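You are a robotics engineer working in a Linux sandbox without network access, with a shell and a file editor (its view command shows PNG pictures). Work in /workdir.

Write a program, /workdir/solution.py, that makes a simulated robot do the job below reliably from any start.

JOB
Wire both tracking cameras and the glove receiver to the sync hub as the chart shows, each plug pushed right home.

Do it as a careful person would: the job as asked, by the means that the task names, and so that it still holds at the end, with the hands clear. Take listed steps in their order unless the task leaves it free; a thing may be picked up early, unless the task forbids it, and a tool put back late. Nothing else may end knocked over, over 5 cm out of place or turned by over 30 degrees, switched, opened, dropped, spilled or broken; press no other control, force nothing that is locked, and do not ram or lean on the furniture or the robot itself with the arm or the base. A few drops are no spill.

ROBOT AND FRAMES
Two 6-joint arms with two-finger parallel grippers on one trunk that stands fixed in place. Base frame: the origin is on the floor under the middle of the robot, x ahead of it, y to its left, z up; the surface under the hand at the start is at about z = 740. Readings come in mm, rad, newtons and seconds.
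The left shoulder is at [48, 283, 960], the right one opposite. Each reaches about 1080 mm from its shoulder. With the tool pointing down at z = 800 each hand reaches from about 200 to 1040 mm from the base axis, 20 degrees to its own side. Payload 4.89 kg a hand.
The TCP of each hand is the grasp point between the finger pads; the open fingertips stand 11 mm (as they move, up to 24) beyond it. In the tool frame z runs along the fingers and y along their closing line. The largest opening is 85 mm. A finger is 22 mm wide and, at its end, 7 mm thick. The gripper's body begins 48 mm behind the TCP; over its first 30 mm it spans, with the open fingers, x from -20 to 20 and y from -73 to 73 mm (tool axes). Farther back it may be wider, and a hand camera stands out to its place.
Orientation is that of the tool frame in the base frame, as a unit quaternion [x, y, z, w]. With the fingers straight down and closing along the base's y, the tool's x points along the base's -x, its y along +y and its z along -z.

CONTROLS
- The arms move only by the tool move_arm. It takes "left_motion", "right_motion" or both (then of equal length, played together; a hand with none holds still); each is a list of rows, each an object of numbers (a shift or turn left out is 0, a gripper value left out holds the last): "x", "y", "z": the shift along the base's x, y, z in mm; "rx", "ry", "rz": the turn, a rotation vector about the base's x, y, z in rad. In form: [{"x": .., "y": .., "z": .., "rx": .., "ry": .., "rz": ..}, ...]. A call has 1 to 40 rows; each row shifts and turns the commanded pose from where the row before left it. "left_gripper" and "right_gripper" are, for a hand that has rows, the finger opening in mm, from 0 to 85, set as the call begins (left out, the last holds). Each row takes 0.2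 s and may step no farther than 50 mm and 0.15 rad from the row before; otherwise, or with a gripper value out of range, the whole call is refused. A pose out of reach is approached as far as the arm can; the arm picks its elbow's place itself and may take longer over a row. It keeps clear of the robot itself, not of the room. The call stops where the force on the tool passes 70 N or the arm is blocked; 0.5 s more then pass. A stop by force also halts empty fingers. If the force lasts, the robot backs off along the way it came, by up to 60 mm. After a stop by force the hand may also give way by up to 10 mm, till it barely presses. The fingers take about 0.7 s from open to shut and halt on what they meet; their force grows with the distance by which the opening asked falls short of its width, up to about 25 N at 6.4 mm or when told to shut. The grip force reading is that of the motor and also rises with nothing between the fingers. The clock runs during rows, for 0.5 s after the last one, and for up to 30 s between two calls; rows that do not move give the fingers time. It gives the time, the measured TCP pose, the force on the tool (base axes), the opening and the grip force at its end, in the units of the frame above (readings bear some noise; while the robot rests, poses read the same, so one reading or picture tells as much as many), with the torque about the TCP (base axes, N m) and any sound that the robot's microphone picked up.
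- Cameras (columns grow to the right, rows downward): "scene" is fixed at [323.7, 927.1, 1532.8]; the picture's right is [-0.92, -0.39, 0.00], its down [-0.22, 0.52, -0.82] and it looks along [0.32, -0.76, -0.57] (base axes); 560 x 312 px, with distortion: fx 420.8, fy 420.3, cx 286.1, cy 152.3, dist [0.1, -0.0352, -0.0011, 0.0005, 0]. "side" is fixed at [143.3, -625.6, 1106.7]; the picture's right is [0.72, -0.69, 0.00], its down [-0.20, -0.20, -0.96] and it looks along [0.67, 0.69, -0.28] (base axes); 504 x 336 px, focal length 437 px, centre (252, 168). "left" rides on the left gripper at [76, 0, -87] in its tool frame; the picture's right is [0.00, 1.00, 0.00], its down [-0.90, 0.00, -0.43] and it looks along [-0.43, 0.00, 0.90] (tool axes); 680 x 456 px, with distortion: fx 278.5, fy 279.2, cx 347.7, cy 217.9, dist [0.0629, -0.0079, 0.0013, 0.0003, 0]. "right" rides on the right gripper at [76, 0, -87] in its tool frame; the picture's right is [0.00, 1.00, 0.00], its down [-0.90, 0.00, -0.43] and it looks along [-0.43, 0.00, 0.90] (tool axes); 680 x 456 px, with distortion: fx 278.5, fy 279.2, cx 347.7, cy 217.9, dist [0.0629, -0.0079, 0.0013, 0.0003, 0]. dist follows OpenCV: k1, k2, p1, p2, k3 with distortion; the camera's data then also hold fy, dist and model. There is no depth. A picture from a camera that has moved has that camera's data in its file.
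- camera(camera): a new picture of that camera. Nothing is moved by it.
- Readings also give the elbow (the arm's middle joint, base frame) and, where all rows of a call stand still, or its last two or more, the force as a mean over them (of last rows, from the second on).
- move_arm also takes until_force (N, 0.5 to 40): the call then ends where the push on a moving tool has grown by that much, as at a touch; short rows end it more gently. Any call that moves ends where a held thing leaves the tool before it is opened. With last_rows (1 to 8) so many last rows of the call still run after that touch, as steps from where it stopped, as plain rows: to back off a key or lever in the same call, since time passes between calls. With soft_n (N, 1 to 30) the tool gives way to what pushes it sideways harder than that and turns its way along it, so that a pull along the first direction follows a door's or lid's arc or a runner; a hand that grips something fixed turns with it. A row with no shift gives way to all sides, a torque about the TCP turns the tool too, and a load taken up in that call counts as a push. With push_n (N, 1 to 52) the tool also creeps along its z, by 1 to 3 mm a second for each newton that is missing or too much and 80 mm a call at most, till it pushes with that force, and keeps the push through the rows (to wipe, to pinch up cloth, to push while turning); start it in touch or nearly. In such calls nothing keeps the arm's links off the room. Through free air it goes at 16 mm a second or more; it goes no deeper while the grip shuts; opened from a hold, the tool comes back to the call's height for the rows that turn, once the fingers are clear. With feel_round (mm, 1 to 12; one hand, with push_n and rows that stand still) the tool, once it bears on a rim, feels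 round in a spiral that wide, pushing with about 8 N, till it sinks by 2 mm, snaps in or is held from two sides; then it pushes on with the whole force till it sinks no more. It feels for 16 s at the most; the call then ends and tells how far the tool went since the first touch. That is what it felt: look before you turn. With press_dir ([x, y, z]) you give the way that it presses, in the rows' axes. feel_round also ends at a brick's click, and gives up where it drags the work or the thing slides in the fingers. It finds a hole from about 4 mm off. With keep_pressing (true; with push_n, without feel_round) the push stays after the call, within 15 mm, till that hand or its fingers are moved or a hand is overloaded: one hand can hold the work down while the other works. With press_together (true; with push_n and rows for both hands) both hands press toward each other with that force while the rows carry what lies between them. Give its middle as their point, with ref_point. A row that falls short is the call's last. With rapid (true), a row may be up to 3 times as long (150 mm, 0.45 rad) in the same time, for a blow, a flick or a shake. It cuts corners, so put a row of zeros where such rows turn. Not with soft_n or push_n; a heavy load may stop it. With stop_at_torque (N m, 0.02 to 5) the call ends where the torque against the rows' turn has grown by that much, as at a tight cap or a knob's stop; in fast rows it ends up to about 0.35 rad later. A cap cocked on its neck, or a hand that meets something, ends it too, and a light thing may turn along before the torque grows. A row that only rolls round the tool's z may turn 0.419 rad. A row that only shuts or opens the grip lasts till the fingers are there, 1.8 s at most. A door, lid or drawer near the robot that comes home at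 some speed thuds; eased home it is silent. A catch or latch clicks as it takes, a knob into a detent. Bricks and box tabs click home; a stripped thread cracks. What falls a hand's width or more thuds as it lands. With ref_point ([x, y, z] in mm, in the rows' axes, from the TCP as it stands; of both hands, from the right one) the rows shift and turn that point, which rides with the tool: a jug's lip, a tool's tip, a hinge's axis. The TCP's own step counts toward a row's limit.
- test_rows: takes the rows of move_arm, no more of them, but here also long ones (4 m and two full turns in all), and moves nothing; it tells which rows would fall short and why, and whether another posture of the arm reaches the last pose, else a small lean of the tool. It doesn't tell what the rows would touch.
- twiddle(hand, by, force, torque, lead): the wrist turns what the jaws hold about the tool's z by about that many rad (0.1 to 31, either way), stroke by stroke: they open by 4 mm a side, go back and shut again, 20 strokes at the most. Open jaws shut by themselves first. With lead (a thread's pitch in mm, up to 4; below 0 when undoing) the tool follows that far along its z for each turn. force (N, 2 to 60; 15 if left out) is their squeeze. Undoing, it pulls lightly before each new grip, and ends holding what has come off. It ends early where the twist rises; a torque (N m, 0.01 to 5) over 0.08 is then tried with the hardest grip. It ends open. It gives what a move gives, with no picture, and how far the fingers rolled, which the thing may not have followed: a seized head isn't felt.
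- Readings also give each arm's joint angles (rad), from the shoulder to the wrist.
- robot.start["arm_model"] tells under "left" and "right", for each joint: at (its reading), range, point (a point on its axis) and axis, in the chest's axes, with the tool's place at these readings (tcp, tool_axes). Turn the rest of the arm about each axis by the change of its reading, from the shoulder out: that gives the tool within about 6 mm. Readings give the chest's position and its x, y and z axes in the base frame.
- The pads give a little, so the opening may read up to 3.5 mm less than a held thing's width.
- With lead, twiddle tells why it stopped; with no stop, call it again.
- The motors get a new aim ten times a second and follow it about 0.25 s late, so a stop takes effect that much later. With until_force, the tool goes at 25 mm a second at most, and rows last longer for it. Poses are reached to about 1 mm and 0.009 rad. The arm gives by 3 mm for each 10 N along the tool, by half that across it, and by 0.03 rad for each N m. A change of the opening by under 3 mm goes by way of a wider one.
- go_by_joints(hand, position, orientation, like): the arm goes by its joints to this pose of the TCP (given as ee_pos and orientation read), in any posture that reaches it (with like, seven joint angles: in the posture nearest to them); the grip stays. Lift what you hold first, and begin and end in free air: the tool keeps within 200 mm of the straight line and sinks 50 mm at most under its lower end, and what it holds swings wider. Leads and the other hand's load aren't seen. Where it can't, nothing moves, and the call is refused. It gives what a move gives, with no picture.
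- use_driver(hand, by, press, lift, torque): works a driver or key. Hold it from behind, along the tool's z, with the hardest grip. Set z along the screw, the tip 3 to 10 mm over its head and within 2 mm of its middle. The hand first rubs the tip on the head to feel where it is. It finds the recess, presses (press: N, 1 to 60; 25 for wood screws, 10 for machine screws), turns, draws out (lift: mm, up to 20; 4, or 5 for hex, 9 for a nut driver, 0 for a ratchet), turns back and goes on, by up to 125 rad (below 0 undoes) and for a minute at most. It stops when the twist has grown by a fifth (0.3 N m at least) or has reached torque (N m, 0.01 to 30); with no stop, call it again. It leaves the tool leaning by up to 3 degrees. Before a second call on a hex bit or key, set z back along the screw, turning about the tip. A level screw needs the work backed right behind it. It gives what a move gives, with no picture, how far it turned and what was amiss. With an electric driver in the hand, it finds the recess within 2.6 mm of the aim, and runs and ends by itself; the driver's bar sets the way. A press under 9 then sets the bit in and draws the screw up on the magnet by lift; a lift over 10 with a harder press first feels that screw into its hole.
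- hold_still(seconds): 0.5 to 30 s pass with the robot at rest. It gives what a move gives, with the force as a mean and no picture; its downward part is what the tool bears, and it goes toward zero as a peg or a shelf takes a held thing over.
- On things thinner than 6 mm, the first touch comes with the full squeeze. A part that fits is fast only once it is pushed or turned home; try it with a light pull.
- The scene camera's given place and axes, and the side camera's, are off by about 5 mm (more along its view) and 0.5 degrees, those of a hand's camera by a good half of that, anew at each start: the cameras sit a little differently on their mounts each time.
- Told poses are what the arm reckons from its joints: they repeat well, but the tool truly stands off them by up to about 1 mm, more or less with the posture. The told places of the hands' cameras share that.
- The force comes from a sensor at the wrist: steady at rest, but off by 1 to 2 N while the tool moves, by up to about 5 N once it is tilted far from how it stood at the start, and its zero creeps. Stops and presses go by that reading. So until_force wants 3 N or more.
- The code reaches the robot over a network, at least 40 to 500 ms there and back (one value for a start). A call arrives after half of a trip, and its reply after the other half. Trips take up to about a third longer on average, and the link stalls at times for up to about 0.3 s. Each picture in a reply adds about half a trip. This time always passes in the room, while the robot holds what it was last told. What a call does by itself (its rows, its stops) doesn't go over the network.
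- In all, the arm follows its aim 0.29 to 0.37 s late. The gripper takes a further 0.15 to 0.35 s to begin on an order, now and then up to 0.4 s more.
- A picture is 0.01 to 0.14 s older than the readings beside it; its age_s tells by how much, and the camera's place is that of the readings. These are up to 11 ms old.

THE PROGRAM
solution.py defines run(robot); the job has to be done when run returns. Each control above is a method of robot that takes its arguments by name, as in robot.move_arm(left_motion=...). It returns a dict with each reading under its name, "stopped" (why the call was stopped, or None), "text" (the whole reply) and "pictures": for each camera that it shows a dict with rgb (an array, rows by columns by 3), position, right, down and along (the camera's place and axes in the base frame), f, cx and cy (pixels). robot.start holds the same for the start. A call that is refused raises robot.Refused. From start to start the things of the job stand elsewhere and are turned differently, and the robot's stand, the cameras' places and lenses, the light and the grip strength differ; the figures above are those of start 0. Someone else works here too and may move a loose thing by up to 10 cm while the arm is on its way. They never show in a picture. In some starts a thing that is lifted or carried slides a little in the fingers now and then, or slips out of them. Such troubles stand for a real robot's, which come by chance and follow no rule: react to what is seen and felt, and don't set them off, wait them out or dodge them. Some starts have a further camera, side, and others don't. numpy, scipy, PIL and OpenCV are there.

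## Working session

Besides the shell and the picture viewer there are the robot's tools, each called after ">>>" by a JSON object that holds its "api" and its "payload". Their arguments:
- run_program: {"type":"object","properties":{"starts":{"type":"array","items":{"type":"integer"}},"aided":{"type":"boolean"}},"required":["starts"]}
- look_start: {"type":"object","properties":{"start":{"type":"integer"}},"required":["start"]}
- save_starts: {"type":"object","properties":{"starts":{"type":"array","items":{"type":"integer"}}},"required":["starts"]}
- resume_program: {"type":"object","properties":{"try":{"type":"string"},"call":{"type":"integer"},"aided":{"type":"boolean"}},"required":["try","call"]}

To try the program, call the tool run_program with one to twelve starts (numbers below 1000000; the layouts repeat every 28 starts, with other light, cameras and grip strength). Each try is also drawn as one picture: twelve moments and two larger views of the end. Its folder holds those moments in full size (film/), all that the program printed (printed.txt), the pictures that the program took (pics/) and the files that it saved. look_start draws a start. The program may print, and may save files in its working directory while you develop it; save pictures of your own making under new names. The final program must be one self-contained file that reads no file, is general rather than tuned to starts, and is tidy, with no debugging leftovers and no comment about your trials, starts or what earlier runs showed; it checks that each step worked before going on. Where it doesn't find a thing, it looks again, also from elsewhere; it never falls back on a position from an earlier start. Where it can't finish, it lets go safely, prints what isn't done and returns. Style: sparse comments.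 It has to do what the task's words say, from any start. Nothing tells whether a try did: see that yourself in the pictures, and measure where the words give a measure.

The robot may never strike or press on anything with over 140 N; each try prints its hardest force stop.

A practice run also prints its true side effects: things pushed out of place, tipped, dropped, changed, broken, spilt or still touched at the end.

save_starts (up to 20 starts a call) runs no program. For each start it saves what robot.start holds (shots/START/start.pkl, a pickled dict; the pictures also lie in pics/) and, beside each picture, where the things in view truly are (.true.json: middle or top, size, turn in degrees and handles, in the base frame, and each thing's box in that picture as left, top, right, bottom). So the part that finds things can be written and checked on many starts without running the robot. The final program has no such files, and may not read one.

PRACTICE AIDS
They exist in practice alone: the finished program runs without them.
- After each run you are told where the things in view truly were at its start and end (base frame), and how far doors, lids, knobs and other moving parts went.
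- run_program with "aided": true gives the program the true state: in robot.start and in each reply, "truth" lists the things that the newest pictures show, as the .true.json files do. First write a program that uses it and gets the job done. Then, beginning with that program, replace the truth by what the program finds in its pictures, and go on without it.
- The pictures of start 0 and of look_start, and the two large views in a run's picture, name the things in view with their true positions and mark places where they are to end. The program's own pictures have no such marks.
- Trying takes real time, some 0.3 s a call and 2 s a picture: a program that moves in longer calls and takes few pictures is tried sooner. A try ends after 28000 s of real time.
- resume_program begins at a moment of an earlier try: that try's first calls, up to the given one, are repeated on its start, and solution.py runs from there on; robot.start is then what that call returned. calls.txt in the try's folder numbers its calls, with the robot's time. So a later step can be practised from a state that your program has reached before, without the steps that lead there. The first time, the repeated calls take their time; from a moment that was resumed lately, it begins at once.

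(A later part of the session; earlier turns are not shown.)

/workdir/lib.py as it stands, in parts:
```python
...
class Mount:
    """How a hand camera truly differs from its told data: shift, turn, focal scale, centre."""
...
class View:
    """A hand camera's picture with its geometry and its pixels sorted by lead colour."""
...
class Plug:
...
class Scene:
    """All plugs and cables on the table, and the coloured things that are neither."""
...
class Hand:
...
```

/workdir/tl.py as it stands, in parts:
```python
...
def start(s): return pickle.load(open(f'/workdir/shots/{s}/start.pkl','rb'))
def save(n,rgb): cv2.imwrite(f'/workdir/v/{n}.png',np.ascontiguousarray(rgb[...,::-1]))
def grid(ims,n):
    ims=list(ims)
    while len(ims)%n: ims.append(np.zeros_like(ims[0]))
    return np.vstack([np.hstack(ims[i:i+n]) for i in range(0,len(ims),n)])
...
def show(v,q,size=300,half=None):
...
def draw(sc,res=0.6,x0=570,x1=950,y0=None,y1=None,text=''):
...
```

>>> {"api": "run_program", "payload": {"starts": [0,1,3,4,8,19]}}

```text
start 0: the program ran to its end; ended at 1320 s after 644 calls; force stops 0; side effects: none; picture: runs/006_start0/film.png
truly, at the start (base frame, mm): blue data lead middle [652.0, 312.0, 743.0]; blue plug middle [758.0, 283.0, 747.0], turned -119.0 degrees; blue plug middle [733.0, 237.0, 748.0], turned -119.0 degrees; yellow sync lead middle [750.0, 224.0, 743.0]; yellow plug middle [854.0, 188.0, 747.0], turned -123.0 degrees; yellow plug middle [826.0, 144.0, 747.0], turned -123.0 degrees; red power lead middle [706.0, 5.0, 743.0]; red plug middle [797.0, 62.0, 747.0], turned -71.0 degrees; red plug middle [815.0, 13.0, 747.0], turned -71.0 degrees; blue data lead middle [674.0, -69.0, 743.0]; blue plug middle [779.0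, -38.0, 747.0], turned -86.0 degrees; blue plug middle [782.0, -90.0, 747.0], turned -88.0 degrees; yellow sync lead middle [669.0, -186.0, 743.0]; yellow plug middle [765.0, -130.0, 747.0], turned -73.0 degrees; yellow plug middle [780.0, -180.0, 747.0], turned -73.0 degrees; red power lead middle [765.0, -225.0, 743.0]
truly, at the end (base frame, mm): blue data lead middle [786.0, 155.0, 755.0]; blue plug middle [885.0, 231.0, 770.0], turned -90.0 degrees; blue plug middle [884.0, 92.0, 769.0], turned -87.0 degrees; yellow sync lead middle [783.0, 127.0, 756.0]; yellow plug middle [885.0, 195.0, 770.0], turned -90.0 degrees; yellow plug middle [885.0, 57.0, 770.0], turned -90.0 degrees; red power lead middle [783.0, 89.0, 755.0]; red plug middle [883.0, 159.0, 770.0], turned -90.0 degrees; red plug middle [883.0, 21.0, 770.0], turned -90.0 degrees; blue data lead middle [787.0, -101.0, 756.0]; blue plug middle [885.0, -15.0, 770.0], turned -90.0 degrees; blue plug middle [885.0, -189.0, 771.0], turned -90.0 degrees; yellow sync lead middle [787.0, -138.0, 756.0]; yellow plug middle [885.0, -51.0, 770.0], turned -89.0 degrees; yellow plug middle [885.0, -225.0, 770.0], turned -90.0 degrees; red power lead middle [793.0, -167.0, 755.0]
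Not done: the red lead from the hub to the right camera.
Not done: the green lead from the hub to the glove receiver.
{'SCENE': 27, 'STEP': 19, 'SNAP': 13, 'PUSH HOME': 7, 'SETBACK:the lead was held back': 6} real 1652s

start 1: the program ran to its end; ended at 1206 s after 745 calls; force stops 0; side effects: none; picture: runs/006_start1/film.png
truly, at the start (base frame, mm): blue data lead middle [755.0, 372.0, 743.0]; blue plug middle [858.0, 333.0, 747.0], turned -124.0 degrees; blue plug middle [828.0, 290.0, 747.0], turned -124.0 degrees; yellow sync lead middle [752.0, 176.0, 743.0]; yellow plug middle [846.0, 234.0, 747.0], turned -72.0 degrees; yellow plug middle [862.0, 184.0, 747.0], turned -72.0 degrees; red power lead middle [735.0, 68.0, 743.0]; red plug middle [824.0, 128.0, 747.0], turned -69.0 degrees; red plug middle [842.0, 79.0, 747.0], turned -68.0 degrees; blue data lead middle [654.0, -5.0, 744.0]; blue plug middle [760.0, 28.0, 748.0], turned -87.0 degrees; blue plug middle [762.0, -28.0, 747.0], turned -88.0 degrees; yellow sync lead middle [753.0, -62.0, 743.0]; yellow plug middle [866.0, -52.0, 747.0], turned -105.0 degrees; yellow plug middle [852.0, -102.0, 747.0], turned -105.0 degrees; red power lead middle [724.0, -234.0, 743.0]
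truly, at the end (base frame, mm): blue data lead middle [783.0, 209.0, 758.0]; blue plug middle [885.0, 281.0, 770.0], turned -90.0 degrees; blue plug middle [885.0, 143.0, 771.0], turned -90.0 degrees; yellow sync lead middle [814.0, 163.0, 788.0]; yellow plug middle [885.0, 245.0, 770.0], turned -91.0 degrees; yellow plug middle [885.0, 107.0, 770.0], turned -91.0 degrees; red power lead middle [788.0, 124.0, 757.0]; red plug middle [883.0, 208.0, 770.0], turned -87.0 degrees; red plug middle [883.0, 71.0, 770.0], turned -90.0 degrees; blue data lead middle [787.0, -51.0, 756.0]; blue plug middle [885.0, 35.0, 770.0], turned -90.0 degrees; blue plug middle [885.0, -139.0, 771.0], turned -90.0 degrees; yellow sync lead middle [788.0, -93.0, 755.0]; yellow plug middle [885.0, -1.0, 770.0], turned -90.0 degrees; yellow plug middle [885.0, -175.0, 770.0], turned -91.0 degrees; red power lead middle [787.0, -123.0, 756.0]
Not done: the yellow lead from the left camera to the hub.
{'SCENE': 36, 'STEP': 18, 'SNAP': 12, 'PUSH HOME': 7, 'NOSNAP': 2, 'SETBACK:the fingers met something on the way in': 1, 'DRAG': 3, 'SETBACK:no loose end is found': 10} real 1664s

start 3: the program ran to its end; ended at 1046 s after 641 calls; force stops 0; side effects: none; picture: runs/006_start3/film.png
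truly, at the start (base frame, mm): blue data lead middle [616.0, 191.0, 743.0]; blue plug middle [709.0, 250.0, 747.0], turned -71.0 degrees; blue plug middle [726.0, 201.0, 747.0], turned -71.0 degrees; yellow sync lead middle [752.0, 168.0, 743.0]; yellow plug middle [858.0, 205.0, 747.0], turned -90.0 degrees; yellow plug middle [858.0, 153.0, 747.0], turned -90.0 degrees; red power lead middle [752.0, 3.0, 743.0]; red plug middle [838.0, 69.0, 747.0], turned -66.0 degrees; red plug middle [859.0, 21.0, 747.0], turned -66.0 degrees; blue data lead middle [745.0, -84.0, 743.0]; blue plug middle [842.0, -31.0, 747.0], turned -75.0 degrees; blue plug middle [855.0, -81.0, 747.0], turned -75.0 degrees; yellow sync lead middle [719.0, -189.0, 743.0]; yellow plug middle [812.0, -131.0, 747.0], turned -69.0 degrees; yellow plug middle [830.0, -180.0, 747.0], turned -71.0 degrees; red power lead middle [753.0, -257.0, 743.0]
truly, at the end (base frame, mm): blue data lead middle [785.0, 149.0, 757.0]; blue plug middle [885.0, 231.0, 770.0], turned -90.0 degrees; blue plug middle [885.0, 93.0, 770.0], turned -89.0 degrees; yellow sync lead middle [784.0, 132.0, 756.0]; yellow plug middle [885.0, 195.0, 770.0], turned -90.0 degrees; yellow plug middle [886.0, 57.0, 770.0], turned -90.0 degrees; red power lead middle [792.0, 101.0, 752.0]; red plug middle [883.0, 158.0, 770.0], turned -88.0 degrees; red plug middle [883.0, 21.0, 770.0], turned -90.0 degrees; blue data lead middle [792.0, -99.0, 754.0]; blue plug middle [885.0, -15.0, 770.0], turned -90.0 degrees; blue plug middle [884.0, -190.0, 770.0], turned -88.0 degrees; yellow sync lead middle [789.0, -142.0, 756.0]; yellow plug middle [885.0, -51.0, 770.0], turned -90.0 degrees; yellow plug middle [886.0, -225.0, 770.0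], turned -90.0 degrees; red power lead middle [788.0, -162.0, 755.0]
All seven leads are plugged in.
{'SCENE': 29, 'STEP': 25, 'SNAP': 14, 'SETBACK:the lead was held back': 2, 'PUSH HOME': 3, 'SETBACK:the fingers met something on the way in': 4, 'SETBACK:the plug cannot be reached': 3, 'DRAG': 2} real 1459s

start 4: the program ran to its end; ended at 1272 s after 657 calls; force stops 1, the hardest at 105 N; side effects: none; picture: runs/006_start4/film.png
truly, at the start (base frame, mm): blue data lead middle [575.0, 241.0, 740.0]; blue plug middle [684.0, 255.0, 747.0], turned -96.0 degrees; blue plug middle [678.0, 203.0, 748.0], turned -96.0 degrees; yellow sync lead middle [674.0, 202.0, 743.0]; yellow plug middle [778.0, 214.0, 747.0], turned -116.0 degrees; yellow plug middle [755.0, 167.0, 747.0], turned -116.0 degrees; red power lead middle [746.0, 98.0, 743.0]; red plug middle [841.0, 150.0, 747.0], turned -75.0 degrees; red plug middle [854.0, 99.0, 747.0], turned -75.0 degrees; blue data lead middle [695.0, -38.0, 743.0]; blue plug middle [788.0, 20.0, 747.0], turned -72.0 degrees; blue plug middle [805.0, -29.0, 747.0], turned -72.0 degrees; yellow sync lead middle [733.0, -106.0, 743.0]; yellow plug middle [839.0, -75.0, 747.0], turned -87.0 degrees; yellow plug middle [841.0, -127.0, 747.0], turned -87.0 degrees; red power lead middle [700.0, -188.0, 743.0]
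truly, at the end (base frame, mm): blue data lead middle [783.0, 216.0, 757.0]; blue plug middle [885.0, 281.0, 771.0], turned -90.0 degrees; blue plug middle [884.0, 143.0, 771.0], turned -90.0 degrees; yellow sync lead middle [792.0, 160.0, 757.0]; yellow plug middle [885.0, 245.0, 770.0], turned -90.0 degrees; yellow plug middle [885.0, 107.0, 770.0], turned -91.0 degrees; red power lead middle [809.0, 127.0, 792.0]; red plug middle [881.0, 209.0, 770.0], turned -91.0 degrees; red plug middle [883.0, 71.0, 770.0], turned -90.0 degrees; blue data lead middle [774.0, 19.0, 749.0]; blue plug middle [885.0, 35.0, 770.0], turned -90.0 degrees; blue plug middle [870.0, -35.0, 747.0], turned -106.0 degrees; yellow sync lead middle [775.0, -135.0, 749.0]; yellow plug middle [873.0, -68.0, 747.0], turned -74.0 degrees; yellow plug middle [885.0, -175.0, 770.0], turned -90.0 degrees; red power lead middle [758.0, -148.0, 750.0]
Not done: the red lead from the left camera to the hub.
Not done: the blue lead from the hub to the right camera.
Not done: the yellow lead from the hub to the right camera.
Not done: the red lead from the hub to the right camera.
Not done: the green lead from the hub to the glove receiver.
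{'SCENE': 30, 'STEP': 18, 'SNAP': 9, 'PUSH HOME': 11, 'SETBACK:the lead was held back': 2, 'SETBACK:the fingers did not shut on the plug alone': 12, 'NOSNAP': 1, 'SETBACK:the fingers met something on the way in': 1} real 1732s

start 8: the program ran to its end; ended at 1505 s after 905 calls; force stops 0; side effects: none; picture: runs/006_start8/film.png
truly, at the start (base frame, mm): blue data lead middle [739.0, 381.0, 743.0]; blue plug middle [849.0, 372.0, 747.0], turned -108.0 degrees; blue plug middle [832.0, 322.0, 747.0], turned -108.0 degrees; yellow sync lead middle [662.0, 187.0, 744.0]; yellow plug middle [766.0, 222.0, 747.0], turned -85.0 degrees; yellow plug middle [772.0, 170.0, 748.0], turned -85.0 degrees; red power lead middle [766.0, 168.0, 743.0]; red plug middle [874.0, 159.0, 747.0], turned -109.0 degrees; red plug middle [857.0, 109.0, 747.0], turned -108.0 degrees; blue data lead middle [711.0, -7.0, 743.0]; blue plug middle [818.0, 20.0, 747.0], turned -90.0 degrees; blue plug middle [818.0, -32.0, 747.0], turned -90.0 degrees; yellow sync lead middle [645.0, -91.0, 743.0]; yellow plug middle [754.0, -75.0, 747.0], turned -95.0 degrees; yellow plug middle [749.0, -127.0, 747.0], turned -95.0 degrees; red power lead middle [698.0, -248.0, 743.0]
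truly, at the end (base frame, mm): blue data lead middle [786.0, 198.0, 757.0]; blue plug middle [885.0, 281.0, 770.0], turned -90.0 degrees; blue plug middle [885.0, 143.0, 770.0], turned -90.0 degrees; yellow sync lead middle [820.0, 160.0, 818.0]; yellow plug middle [885.0, 245.0, 770.0], turned -91.0 degrees; yellow plug middle [885.0, 107.0, 770.0], turned -91.0 degrees; red power lead middle [783.0, 140.0, 756.0]; red plug middle [883.0, 209.0, 771.0], turned -90.0 degrees; red plug middle [883.0, 71.0, 770.0], turned -90.0 degrees; blue data lead middle [787.0, -51.0, 757.0]; blue plug middle [885.0, 35.0, 770.0], turned -90.0 degrees; blue plug middle [885.0, -139.0, 770.0], turned -91.0 degrees; yellow sync lead middle [787.0, -88.0, 755.0]; yellow plug middle [885.0, -1.0, 770.0], turned -90.0 degrees; yellow plug middle [885.0, -175.0, 770.0], turned -91.0 degrees; red power lead middle [800.0, -123.0, 754.0]
Not done: the yellow lead from the left camera to the hub.
Not done: the red lead from the left camera to the hub.
Not done: the yellow lead from the hub to the right camera.
Not done: the red lead from the hub to the right camera.
Not done: the green lead from the hub to the glove receiver.
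{'SCENE': 39, 'STEP': 20, 'SNAP': 9, 'PUSH HOME': 18, 'SETBACK:the plug is no longer where it was': 1, 'NOSNAP': 5, 'DRAG': 4, 'SETBACK:the lead was held back': 1} real 1992s

start 19: the program ran to its end; ended at 1285 s after 709 calls; force stops 0; side effects: none; picture: runs/006_start19/film.png
truly, at the start (base frame, mm): blue data lead middle [677.0, 306.0, 743.0]; blue plug middle [766.0, 371.0, 747.0], turned -67.0 degrees; blue plug middle [786.0, 323.0, 747.0], turned -67.0 degrees; yellow sync lead middle [623.0, 171.0, 743.0]; yellow plug middle [732.0, 191.0, 747.0], turned -93.0 degrees; yellow plug middle [729.0, 139.0, 747.0], turned -93.0 degrees; red power lead middle [774.0, 302.0, 750.0]; red plug middle [876.0, 275.0, 747.0], turned -117.0 degrees; red plug middle [853.0, 229.0, 747.0], turned -117.0 degrees; blue data lead middle [755.0, 0.0, 743.0]; blue plug middle [839.0, 72.0, 747.0], turned -63.0 degrees; blue plug middle [862.0, 25.0, 747.0], turned -63.0 degrees; yellow sync lead middle [626.0, 7.0, 743.0]; yellow plug middle [733.0, 36.0, 747.0], turned -89.0 degrees; yellow plug middle [734.0, -16.0, 747.0], turned -89.0 degrees; red power lead middle [654.0, -118.0, 743.0]
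truly, at the end (base frame, mm): blue data lead middle [762.0, 337.0, 749.0]; blue plug middle [885.0, 331.0, 770.0], turned -90.0 degrees; blue plug middle [840.0, 302.0, 747.0], turned -95.0 degrees; yellow sync lead middle [790.0, 221.0, 754.0]; yellow plug middle [885.0, 295.0, 770.0], turned -90.0 degrees; yellow plug middle [885.0, 157.0, 770.0], turned -90.0 degrees; red power lead middle [782.0, 188.0, 759.0]; red plug middle [883.0, 258.0, 770.0], turned -87.0 degrees; red plug middle [883.0, 121.0, 770.0], turned -91.0 degrees; blue data lead middle [787.0, -1.0, 756.0]; blue plug middle [885.0, 85.0, 770.0], turned -90.0 degrees; blue plug middle [885.0, -89.0, 770.0], turned -90.0 degrees; yellow sync lead middle [787.0, -39.0, 755.0]; yellow plug middle [885.0, 49.0, 770.0], turned -90.0 degrees; yellow plug middle [885.0, -125.0, 770.0], turned -90.0 degrees; red power lead middle [770.0, -151.0, 749.0]
Not done: the blue lead from the left camera to the hub.
Not done: the yellow lead from the left camera to the hub.
Not done: the red lead from the left camera to the hub.
Not done: the red lead from the hub to the right camera.
Not done: the green lead from the hub to the glove receiver.
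{'SCENE': 30, 'STEP': 14, 'SNAP': 8, 'NOSNAP': 3, 'PUSH HOME': 15, 'SETBACK:the fingers met something on the way in': 1, 'DRAG': 1, 'SETBACK:the lead was held back': 1} real 1624s
```

```bash
cd /workdir && cat >> tl.py <<'E'
class R:
    def __init__(s,run,st):
        import glob
        s.d=f'/workdir/runs/{run:03d}_start{st}'; s.S=pickle.load(open(s.d+'/state.pkl','rb'))
        s.files=sorted([f for f in glob.glob(s.d+'/pics/*.png') if not f.split('/')[-1].startswith('000_')],key=lambda f:int(f.split('/')[-1].split('_')[0]))
    def pic(s,id):
        f=s.files[id[0]]; assert id[1] in f.split('/')[-1],(f,id)
        p=json.load(open(f[:-4]+'.json')); p['rgb']=cv2.imread(f)[...,::-1].copy(); p['id']=id
        return p
    def view(s,id,opening,err):
        m=_l.Mount(); m.error=err
        return _l.View(s.pic(id),m,opening)
    def scene(s,i,redo=False):
        d=s.S['scenes'][i]; V=[s.view(*v) for v in d['views']]
        if redo: return _l.Scene(V,d['devices'])
        sc=_l.Scene.__new__(_l.Scene); sc.views,sc.devices,sc.strange=V,d['devices'],d['strange']
        sc.plugs=[_l.Plug(p['colour'],p['at'],p['axes']) for p in d['plugs']]
        for q,p in zip(sc.plugs,d['plugs']):
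            q.__dict__.update(p); q.mate=None if p['mate'] is None else sc.plugs[p['mate']]
        return sc
    def hands(s,i=-1):
        H=[_l.Hand(h,start(0)) for h in('left','right')]
        for h,(e,d) in zip(H,s.S['scenes'][i]['hands']): h.mount.error,h.devices=e,d
        return H
    def held(s,i):
        id,op,err,c,a0,x0,a1,x1=s.S['held'][i]
        return s.view(id,op,err),_l.Plug(c,a0,x0),_l.Plug(c,a1,x1)
E
ls runs/006_start0/pics | head -20; ls runs/006_start0/pics | wc -l; cat runs/006_start0/pics/001_*.json | tr -d ' \n'; echo; du -sh runs/006_start0; df -h /workdir | tail -1; head -c 5000 runs/006_start0/log.txt
```

```text
000_left.json
000_left.png
000_right.json
000_right.png
000_scene.json
000_scene.png
000_side.json
000_side.png
002_left.json
002_left.png
003_right.json
003_right.png
006_left.json
006_left.png
007_right.json
007_right.png
009_left.json
009_left.png
010_right.json
010_right.png
614

121M	runs/006_start0
/dev/vda        252G  2.5G   79G   4% /
[35 47s] calibrated [([ 0.52,  1.84, -1.37,  0.  , -0.  , -0.  ,  0.  , -0.33,  0.24]), ([ 2.33, -0.06,  1.17, -0.  , -0.  ,  0.  ,  0.  ,  0.21, -0.22])] [{'hub': ([899.93, -15.49, 769.87,  -0.  ]), 'left camera': ([900.21, 194.49, 769.86,  -0.  ])}, {'hub': ([899.46, -14.28, 770.52,  -0.  ]), 'right camera': ([ 899.47, -224.3 ,  770.23,   -0.  ]), 'glove receiver': ([ 899.6 , -336.35,  770.03,    0.  ])}]
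[47 72s] SCENE 0 plugs 14 unpaired 0 gaps []
[47 72s] STEP red [ 869.83 -245.31  747.81] -1 ('right camera', 2) ('right', 0.0, 25, ([[-2.  , -0.  , -4.58]]))
[49 79s]   fit 0 (30, 'right') d [ 0.27  0.23 -0.16] [-0.23  0.33  0.27] in tool [-3.19  0.49 72.87] 1.0
[50 81s]    mv r [ 865.3 -245.5  766.2] [ 0.04 -0.51 -0.65] F [-1.   0.1 -0.8] w 25.3 
[51 83s]    mv r [ 865.2 -245.5  766.4] [-0.1  0.   0.2] F [-1.11  0.09 -0.47] w 15.2 
[52 84s]   fit 1 (31, 'right') d [ 0.5   0.79 -0.23] [-0.01 -0.21 -0.03] in tool [-3.08  0.79 19.48] 0.89
[53 93s]    mv r [ 864.8 -260.5  789. ] [ 0.85  0.54 -0.19] F [-0.99  0.08 -0.71] w 14.7 
[54 95s]   fit 2 (32, 'right') d [ 0.06 -0.01 -0.08] [-0.01 -0.09 -0.03] in tool [-3.13  0.78 19.57] 0.97
[54 95s]   frames [-0.05  0.15  0.08] 73
[55 98s]    mv r [ 872.1 -260.9  788.9] [-1.54  0.41 -0.19] F [-5.42  0.16 -0.22] w 14.7 
[55 98s] entered 3.24 4.43 side [ 3.24  0.03 -0.29] [-4.43  0.08  0.49]
[56 102s]    mv r [ 878.8 -261.   788.8] [-3.56  0.32 -0.29] F [-11.46   0.56   1.69] w 14.7 ['heard: snap']
[57 104s]    mv r [ 879.2 -261.   788.7] [-6.16  0.33 -0.39] F [-22.7   -0.17   2.95] w 14.7 
[58 106s]    mv r [ 879.  -261.1  788.4] [-1.2   0.22 -0.69] F [-5.2  0.6 -0.4] w 14.7 
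[58 106s] SNAP ('right camera', 2)
[59 108s]    mv r [ 879.  -261.1  788.5] [-1.2   0.22 -0.59] F [-0.65 -0.34 -0.48] w 21.2 
[60 110s]    mv r [ 875.5 -261.5  890.3] [ 0.66 -0.47  0.3 ] F [-1.  -0.6 -0.8] w 21.2 
[72 133s] SCENE 1 plugs 14 unpaired 0 gaps [0.47]
[72 133s] STEP red [ 870.81 -193.35  748.  ] -1 ('hub', 5) ('right', 0.0, 25, ([[-2.  ,  0.  , -4.58]]))
[74 139s]   fit 3 (41, 'right') d [-0.06  0.05 -0.18] [ 0.23  0.29 -0.07] in tool [-2.77 -0.19 72.66] 1.0
[75 141s]    mv r [ 866.2 -192.9  767.3] [0.31 0.32 0.25] F [-0.6  0.  -0.6] w 25.3 
[76 143s]    mv r [ 866.2 -193.   767.3] [ 0.  -0.1  0. ] F [-0.52 -0.07 -0.58] w 14.7 
[77 145s]   fit 4 (42, 'right') d [ 3.87  0.73 -3.7 ] [-0.21 -8.12  0.14] in tool [-5.45  0.73 24.09] 1.0
[78 163s]    mv r [864.  -87.4 794.8] [ 0.04 -0.36  0.18] F [-0.69  0.41 -1.18] w 14.7 
[79 165s]   fit 5 (43, 'right') d [ 0.04 -0.04 -0.01] [ 0.02 -0.01 -0.04] in tool [-5.49  0.69 24.1 ] 1.0
[79 165s]   frames [-0.24  0.1   0.04] 150
[80 169s]    mv r [873.  -86.9 793.6] [-0.78  0.1  -0.68] F [-2.43  1.99 -1.8 ] w 14.7 
[80 169s] entered 4.09 1.74 side [ 4.09 -0.01 -1.01] [-1.74  1.58 -0.62]
[81 172s]    mv r [877.5 -86.8 793.7] [-4.91  0.21 -0.58] F [-17.64  -0.23   1.56] w 14.7 
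[82 175s]    mv r [880.5 -86.9 793.4] [-4.91  0.11 -0.88] F [-16.45  -0.29   0.18] w 14.7 ['heard: snap']
[83 177s]    mv r [880.3 -86.9 793.2] [-1.2   0.11 -1.08] F [-5.5  1.9 -2.7] w 14.7 
[83 177s] SNAP ('hub', 5)
[84 179s]    mv r [880.3 -86.9 793.2] [-1.2   0.11 -1.08] F [-0.91  0.44 -0.77] w 20.7 
[85 181s]    mv r [882.1 -87.  890.9] [ 1.61 -0.04  0.9 ] F [-0.3  0.2 -0.4] w 21.2 
[97 202s] SCENE 2 plugs 14 unpaired 0 gaps [0.5  1.75]
[97 202s] PUSH HOME ('hub', 5) 1.75
[99 209s]   fit 6 (52, 'right') d [ 0.25 -0.05 -0.25] [0.09 0.42 0.16] in tool [-2.4  -0.17 55.47] 1.0
[100 211s]    mv r [878.1 -87.2 791. ] [ 0.1  -0.56 -0.05] F [-0.7  0.3 -0.7] w 24.8 
[101 213s]    mv r [877.9 -87.3 791. ] [-0.2 -0.1  0. ] F [-0.39 -0.17 -0.4 ] w 15.2 
[102 214s]   fit 7 (53, 'right') d [ 3.82  0.7  -4.11] [-0.32 -7.54  0.29] in tool [-5.73  0.7  24.31] 1.0
[103 216s]    mv r [878.2 -87.2 791.3] [-1.84  0.1   0.3 ] F [-8.35 -0.9   0.62] w 15.2 
[104 218s]    mv r [879.  -87.1 791.4] [-4.04  0.21  0.4 ] F [-14.81  -1.61   2.47] w 14.7 
[105 220s]    mv r [878.9 -87.1 791.3] [-1.1  0.2  0.3] F [-8.4 -1.1  0.9] w 14.7 
[106 221s]    mv r [878.9 -87.1 791.2] [-1.1  0.2  0.2] F [-0.54 -0.2  -0.29] w 20.7 
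[107 224s]    mv r [878.1 -87.7 890. ] [ 1.77 -0.66  0.  ] F [-0.9  0.  -0.9] w 21.2 
[119 248s] SCENE 3 plugs 14 unpaired 0 gaps [0.32 0.95]
[119 248s] STEP yellow [852.21 188.41 748.81] -33 ('left camera', 1) ('left', 0.0, 25, ([[-2.  ,  0.  , -4.58]]))
[121 255s]   fit 8 (62, 'left') d [ 0.05 -0.17 -0.21] [ 0.09  0.38 -0.15] in tool [-1.93  0.39 71.54] 0.95
[122 258s]    mv l [847.6 190.8 767.9] [-0.48 -0.06  0.04] F [-0.2 -0.6  0.5] w 25.3 
[123 260s]    mv l [847.6 190.9 767.9] [0.  0.1 0. ] F [-0.2  -0.5   0.74] w 15.2 
[124 261s]   fit 9 (63, 'left') d [ 3.4  -0.04 -3.85] [ 0.03 -6.04  0.25] in tool [-5.8  -0.04 24.06] 0.94
[125 271s]    mv l [859.  194.2 793.8] [ 0.29 -0.44  0.06] F [-0.3  -0.01 -0.24] w 14.7 
[126 272s]   fit 10 (64, 'left') d [-0.02  0.01 -0.08] [ 0.07  0.05 -0.08] in tool [-5.78 -0.03 24.13] 0.9
[126 272s]   frames [0.18 0.18 0.25] 82
[127 277s]    mv l [868.2cat: 'runs/006_start0/pics/001_*.json': No such file or directory
```

```bash
cd /workdir && grep -E "^\[[0-9]+ [0-9]+s\] [A-Z]" runs/006_start0/log.txt | cut -c1-190 | sed 's/  */ /g'
```

```text
[47 72s] SCENE 0 plugs 14 unpaired 0 gaps []
[47 72s] STEP red [ 869.83 -245.31 747.81] -1 ('right camera', 2) ('right', 0.0, 25, ([[-2. , -0. , -4.58]]))
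[58 106s] SNAP ('right camera', 2)
[72 133s] SCENE 1 plugs 14 unpaired 0 gaps [0.47]
[72 133s] STEP red [ 870.81 -193.35 748. ] -1 ('hub', 5) ('right', 0.0, 25, ([[-2. , 0. , -4.58]]))
[83 177s] SNAP ('hub', 5)
[97 202s] SCENE 2 plugs 14 unpaired 0 gaps [0.5 1.75]
[97 202s] PUSH HOME ('hub', 5) 1.75
[119 248s] SCENE 3 plugs 14 unpaired 0 gaps [0.32 0.95]
[119 248s] STEP yellow [852.21 188.41 748.81] -33 ('left camera', 1) ('left', 0.0, 25, ([[-2. , 0. , -4.58]]))
[130 284s] SNAP ('left camera', 1)
[144 306s] SCENE 4 plugs 14 unpaired 0 gaps [2.37 0.38 1.13]
[144 306s] PUSH HOME ('left camera', 1) 2.37
[166 347s] SCENE 5 plugs 14 unpaired 0 gaps [1.28 0.66 1.17]
[166 347s] STEP yellow [825.46 140.88 748.57] -20 ('hub', 1) ('left', 0.0, 25, ([[-2. , 0.51, -3.47]]))
[176 385s] SNAP ('hub', 1)
[190 410s] SCENE 6 plugs 14 unpaired 0 gaps [1.27 0.76 0.5 0.98]
[190 410s] STEP yellow [ 777.69 -179.94 748.05] 16 ('right camera', 1) ('right', 0.0, 25, ([[-2. , -0. , -4.58]]))
[201 446s] SNAP ('right camera', 1)
[215 472s] SCENE 7 plugs 14 unpaired 0 gaps [0.52 1.23 0.74 0.74 1.14]
[215 472s] STEP blue [777.77 -36.88 748.27] 4 ('hub', 3) ('right', 0.0, 25, ([[-2. , 0. , -4.58]]))
[226 508s] SNAP ('hub', 3)
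[240 539s] SCENE 8 plugs 14 unpaired 0 gaps [0.89 0.54 1.45 0.86 0.49 1.12]
[240 540s] STEP yellow [ 775.84 -117.3 748.57] 43 ('hub', 4) ('right', 3.5, 25, ([[-2. , 20. , 9.82], [-2. , 0. , 9.82], [-2. , 0. , -4.58]]))
[251 593s] SNAP ('hub', 4)
[265 620s] SCENE 9 plugs 14 unpaired 0 gaps [0.97 0.64 1.31 1.21 0.78 0.39 1.04]
[265 621s] STEP blue [ 819.73 -100.72 748.44] -33 ('right camera', 0) ('right', 4.3, 21, ([[36. , 0. , -4.58], [-2. , -0. , -4.58]]))
[276 693s] SNAP ('right camera', 0)
[290 720s] SCENE 10 plugs 14 unpaired 0 gaps [0.81 0.92 0.69 1.41 1.3 0.89 0.72 1.39]
[290 720s] STEP blue [759.77 277.94 747.44] 0 ('left camera', 0) ('left', 0.0, 25, ([[-2. , -0. , -4.53]]))
[300 766s] SNAP ('left camera', 0)
[314 806s] SCENE 11 plugs 14 unpaired 0 gaps [0.56 0.64 0.78 0.62 1.33 1.39 0.72 0.47 1.35]
[314 806s] STEP blue [739.76 126.3 747.99] -33 ('hub', 0) ('left', 2.4, 25, ([[-2. , 0. , -1.18]]))
[325 854s] SNAP ('hub', 0)
[339 883s] SCENE 12 plugs 14 unpaired 0 gaps [0.72 0.64 0.98 1.22 0.63 1.25 1.37 0.77 0.53 1.26]
[339 883s] STEP red [814.93 13.8 748.09] 19 ('hub', 2) ('left', 0.0, 25, ([[-2. , -0. , -4.58]]))
[350 925s] SNAP ('hub', 2)
[364 954s] SCENE 13 plugs 14 unpaired 0 gaps [0.65 0.71 1.02 0.72 0.45 1.28 1.34 0.85 0.5 0.83 1.23]
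[364 954s] STEP red [834.11 99.26 748.73] 24 ('left camera', 2) ('left', 4.1, 25, ([[-2. , 32. , 9.82], [-2. , 0. , 9.82], [-2. , 0. , -4.58]]))
[375 1017s] SNAP ('left camera', 2)
[389 1045s] SCENE 14 plugs 14 unpaired 0 gaps [1.33 0.83 0.47 0.85 0.42 1.25 1.23 0.78 0.49 1.21 0.84 1.06]
[389 1046s] STEP green [ 712.96 -367.8 747.03] -18 ('glove receiver', 0) ('right', 0.0, 25, ([[-2. , 0. , -4.11]]))
[400 1084s] SNAP ('glove receiver', 0)
[414 1110s] SCENE 15 plugs 14 unpaired 0 gaps [ 0.58 1.34 0.7 0.58 0.51 1.27 1.37 0.76 0.55 1.24 0.78 1.17 -0.14]
[414 1110s] STEP green [ 848.55 -274.93 748.33] 13 ('hub', 6) ('right', 2.3, 21, ([[-6. , 0.29, -2.28]]))
[420 1133s] SETBACK the lead was held back
[434 1159s] SCENE 16 plugs 14 unpaired 0 gaps [0.98 1.53 0.75 0.89 1.52 1.36 0.79 0.71 1.48 2.72 1.33 1.12 0.17]
[434 1159s] PUSH HOME ('right camera', 2) 2.72
[456 1203s] SCENE 17 plugs 14 unpaired 0 gaps [ 0.51 1.33 0.64 0.67 0.62 1.22 1.45 0.68 1.32 0.91 0.86 1.05 -0.23]
[456 1203s] STEP green [ 852.27 -273.24 747.65] 13 ('hub', 6) ('right', 4.6, 21, ([[-26. , -9. , 11.33], [-26. , -0. , 11.33], [-26. , -0. , -3.07], [ -6. , -0. , -3.07]]
[462 1228s] SETBACK the lead was held back
[476 1261s] SCENE 18 plugs 14 unpaired 0 gaps [0.67 1.46 1.24 0.51 0.61 1.2 1.39 0.93 1.24 0.88 1.25 2.67 0.34]
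[476 1261s] PUSH HOME ('right camera', 2) 2.67
[498 1305s] SCENE 19 plugs 14 unpaired 0 gaps [ 1.3 0.71 1.4 0.69 0.5 1.34 1.34 0.87 1.39 0.99 1.15 0.65 -0.05]
[498 1306s] STEP green [ 851.55 -273.39 747.51] 15 ('hub', 6) ('right', 4.4, 21, ([[-6. , -9. , 11.33], [-6. , 0. , 11.33], [-6. , 0. , -3.07]]))
[504 1327s] SETBACK the lead was held back
[518 1363s] SCENE 20 plugs 14 unpaired 0 gaps [0.85 0.79 0.46 1.4 0.69 1.31 1.31 0.93 2.57 1.33 1.25 0.84 0.92]
[518 1363s] PUSH HOME ('right camera', 2) 2.57
[540 1410s] SCENE 21 plugs 14 unpaired 0 gaps [1.37 0.52 0.67 0.59 0.52 1.3 0.87 1.49 1.44 0.83 1.27 0.78 0.64]
[540 1412s] STEP green [ 851.42 -269.05 748.03] 17 ('hub', 6) ('right', 5.1, 25, ([[-36. , 9. , 7.32], [-36. , -0. , 7.32], [-36. , -0. , -4.58], [ -6. , -0. , -4.58]]
[546 1437s] SETBACK the lead was held back
[560 1467s] SCENE 22 plugs 14 unpaired 0 gaps [ 0.74 1.51 0.51 0.52 1.27 0.71 1.06 0.83 1.4 1.41 3.04 0.85 -0.09]
[560 1467s] PUSH HOME ('right camera', 2) 3.04
[582 1511s] SCENE 23 plugs 14 unpaired 0 gaps [0.72 0.4 1.35 0.31 0.66 1.07 0.86 0.58 1.34 0.72 1.27 0.59 0.15]
[582 1512s] STEP green [ 849.23 -265.4 748. ] 18 ('hub', 6) ('right', 5.2, 25, ([[-22. , 9. , 11.33], [-22. , 0. , 11.33], [-22. , 0. , -3.07], [ -2. , 0. , -3.07]]
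[588 1534s] SETBACK the lead was held back
[602 1568s] SCENE 24 plugs 14 unpaired 0 gaps [0.69 0.75 1.26 0.92 1.03 1.12 0.39 0.72 1.02 0.62 0.98 3.42 0.2 ]
[602 1568s] PUSH HOME ('right camera', 2) 3.42
[624 1609s] SCENE 25 plugs 14 unpaired 0 gaps [1. 0.69 0.9 1.42 1.31 0.47 1.31 0.75 1.12 1.33 0.68 0.73 0.39]
[624 1609s] STEP green [ 848.47 -261.3 748.29] 21 ('hub', 6) ('right', 4.6, 25, ([[-10. , 0. , -3.07]]))
[630 1627s] SETBACK the lead was held back
[644 1652s] SCENE 26 plugs 14 unpaired 0 gaps [ 0.77 0.63 1.1 1.35 1.25 0.5 1.03 1.09 1.04 2.93 1.08 1.04 -0.08]
```

```bash
cd /workdir && cat > t8.py <<'E'
from tl import *
from lib import *
r=R(6,0)
ims=[]
for i in (1,4,7,9):
    v,a,b=r.held(i); ims+=[show(v,a,380,60),show(v,b,380,60)]
save('a',grid(ims,4))
E
python t8.py; for s in 0 1 3 4 8 19; do grep -E " fit " runs/006_start$s/log.txt | sed 's/.*in tool//; s/[][]//g' | awk '$3<35{printf "%.0f(%.2f) ",$3,$4}'; echo; done
```

```text
19(0.89) 20(0.97) 24(1.00) 24(1.00) 24(1.00) 24(0.94) 24(0.90) 23(0.92) 22(0.92) 22(0.91) 20(0.86) 20(0.91) 20(0.91) 20(0.90) 25(0.84) 25(0.99) 23(0.88) 23(0.96) 20(0.87) 20(0.89) 25(0.95) 25(0.89) 20(0.86) 20(0.91) 23(0.86) 23(0.88) 21(0.97) 21(0.93) 27(0.83) 24(1.00) 23(0.82) 20(0.89) 24(0.91) 24(1.00) 20(0.70) 20(0.87) 23(0.75) 24(1.00) 24(0.70) 
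24(0.96) 24(0.89) 20(0.81) 20(0.81) 22(0.88) 22(0.99) 31(0.90) 31(0.90) 23(0.95) 24(0.89) 23(0.89) 24(0.89) 25(0.96) 19(0.91) 19(0.86) 20(0.79) 24(0.98) 24(0.98) 23(0.94) 20(0.73) 23(0.93) 23(0.95) 24(0.98) 24(0.93) 25(0.98) 19(0.86) 19(0.68) 20(0.85) 20(0.91) 24(0.93) 21(0.87) 21(0.92) 21(0.82) 21(0.82) 29(0.77) 29(0.93) 24(0.91) 
20(0.87) 20(0.87) 20(0.92) 20(0.88) 21(0.89) 21(0.88) 20(0.85) 20(0.90) 20(0.90) 20(0.93) 20(0.87) 24(1.00) 24(0.99) 22(0.93) 22(0.91) 21(0.86) 21(0.91) 21(0.94) 21(0.97) 23(0.79) 20(0.91) 22(0.82) 22(0.94) 19(0.88) 19(0.90) 29(0.78) 29(0.80) 28(0.52) 21(0.96) 24(1.00) 21(0.96) 21(0.97) 24(0.84) 24(0.91) 
20(0.92) 20(0.92) 24(1.00) 24(1.00) 21(0.86) 21(0.90) 20(0.88) 20(0.95) 24(0.99) 20(0.93) 20(0.89) 21(0.91) 22(0.97) 24(0.87) 22(0.93) 21(0.86) 21(0.86) 23(0.92) 23(0.95) 20(0.88) 21(0.88) 21(0.87) 22(0.94) 22(0.98) 22(0.96) 22(0.91) 
25(0.93) 25(0.89) 22(0.91) 26(0.88) 26(0.93) 20(0.87) 20(0.87) 24(0.96) 22(0.91) 22(0.90) 23(0.91) 23(0.97) 24(0.95) 19(0.75) 23(1.00) 23(0.95) 25(0.92) 28(0.58) 31(0.74) 31(0.78) 25(1.00) 25(0.88) 24(0.97) 24(0.91) 24(0.84) 24(0.95) 24(0.95) 20(0.89) 20(0.89) 24(0.96) 24(0.97) 24(0.99) 20(0.83) 24(0.97) 24(0.92) 25(0.97) 26(0.76) 26(0.81) 19(0.80) 19(0.89) 25(1.00) 24(0.96) 23(0.94) 23(0.97) 26(0.69) 20(0.77) 24(0.96) 20(0.84) 24(0.91) 20(0.86) 
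20(0.87) 20(0.83) 19(0.71) 20(0.94) 22(0.74) 25(0.92) 25(0.92) 25(1.00) 25(0.86) 23(0.95) 23(0.74) 23(0.82) 22(0.96) 22(0.86) 19(0.78) 20(0.94) 20(0.80) 20(0.82) 23(0.95) 24(0.90) 23(0.96) 20(0.80) 19(0.81) 20(0.84) 24(0.99) 24(0.88) 24(0.97) 21(0.96) 21(0.88) 27(0.74) 27(0.62) 25(0.65) 20(0.86) 20(0.82) 23(0.88) 20(0.86) 24(0.91) 23(0.88) 23(0.91) 24(0.91) 21(0.86) 
```

View /workdir/v/a.png

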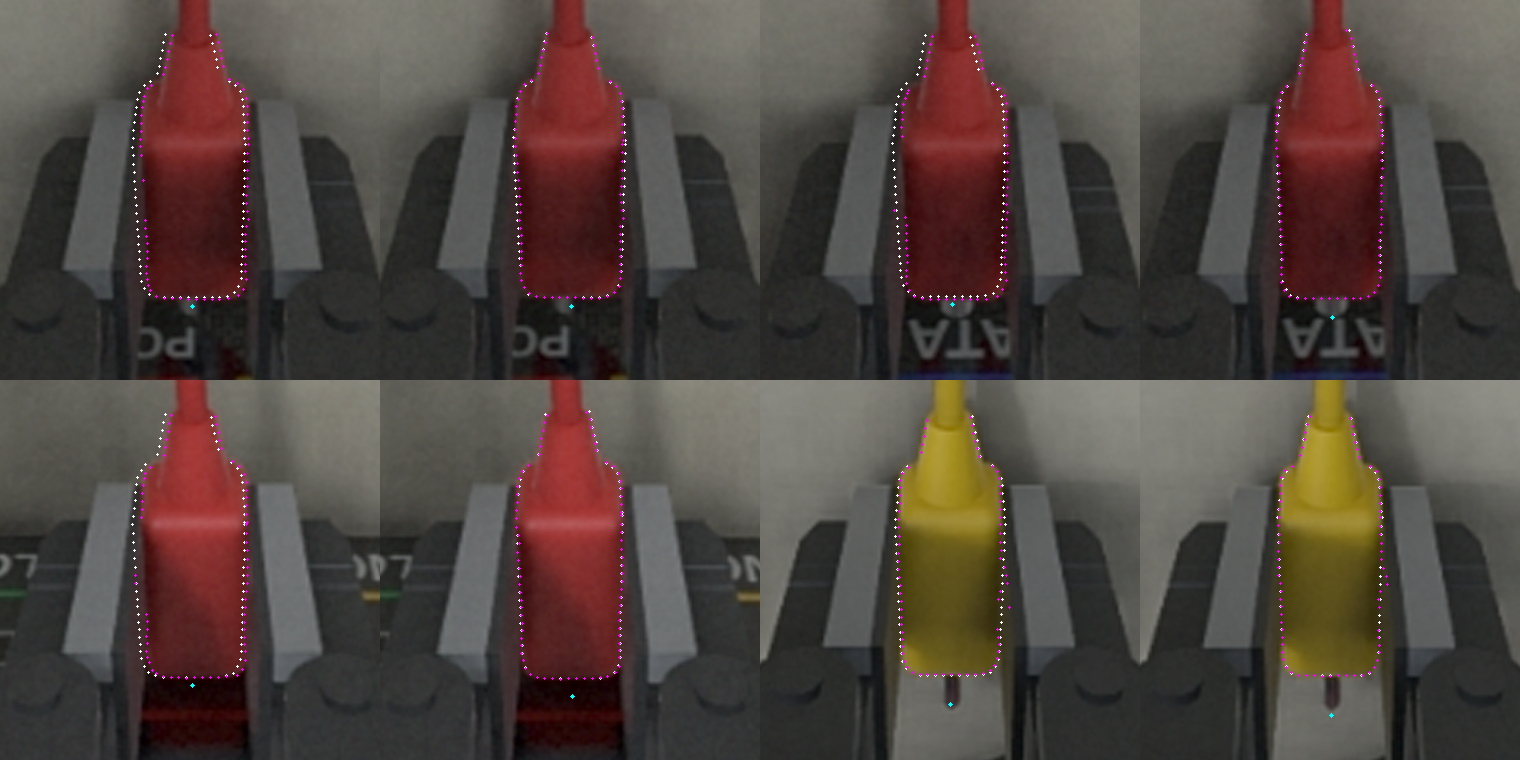

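```bash
cd /workdir && cat > sc.py <<'E'
# python sc.py ncols res run:start:scene[:y0:y1] ...
from tl import *
import sys
n=int(sys.argv[1]); res=float(sys.argv[2]); ims=[]
for a in sys.argv[3:]:
    redo=a.endswith('r'); a=[int(x) for x in a.rstrip('r').split(':')]
    sc=R(a[0],a[1]).scene(a[2],redo); Y=sc.devices['hub'][1]
    y0,y1=a[3:5] if len(a)>3 else (Y-400,Y+360)
    ims.append(draw(sc,res,600,930,round(y0),round(y0)+round(y1-y0),text=str(a[:3])))
save('a',grid(ims,n))
E
python sc.py 2 0.95 6:0:15 6:1:35 6:4:29 6:8:38 6:19:29 6:3:28
```

```text
(no output)
```

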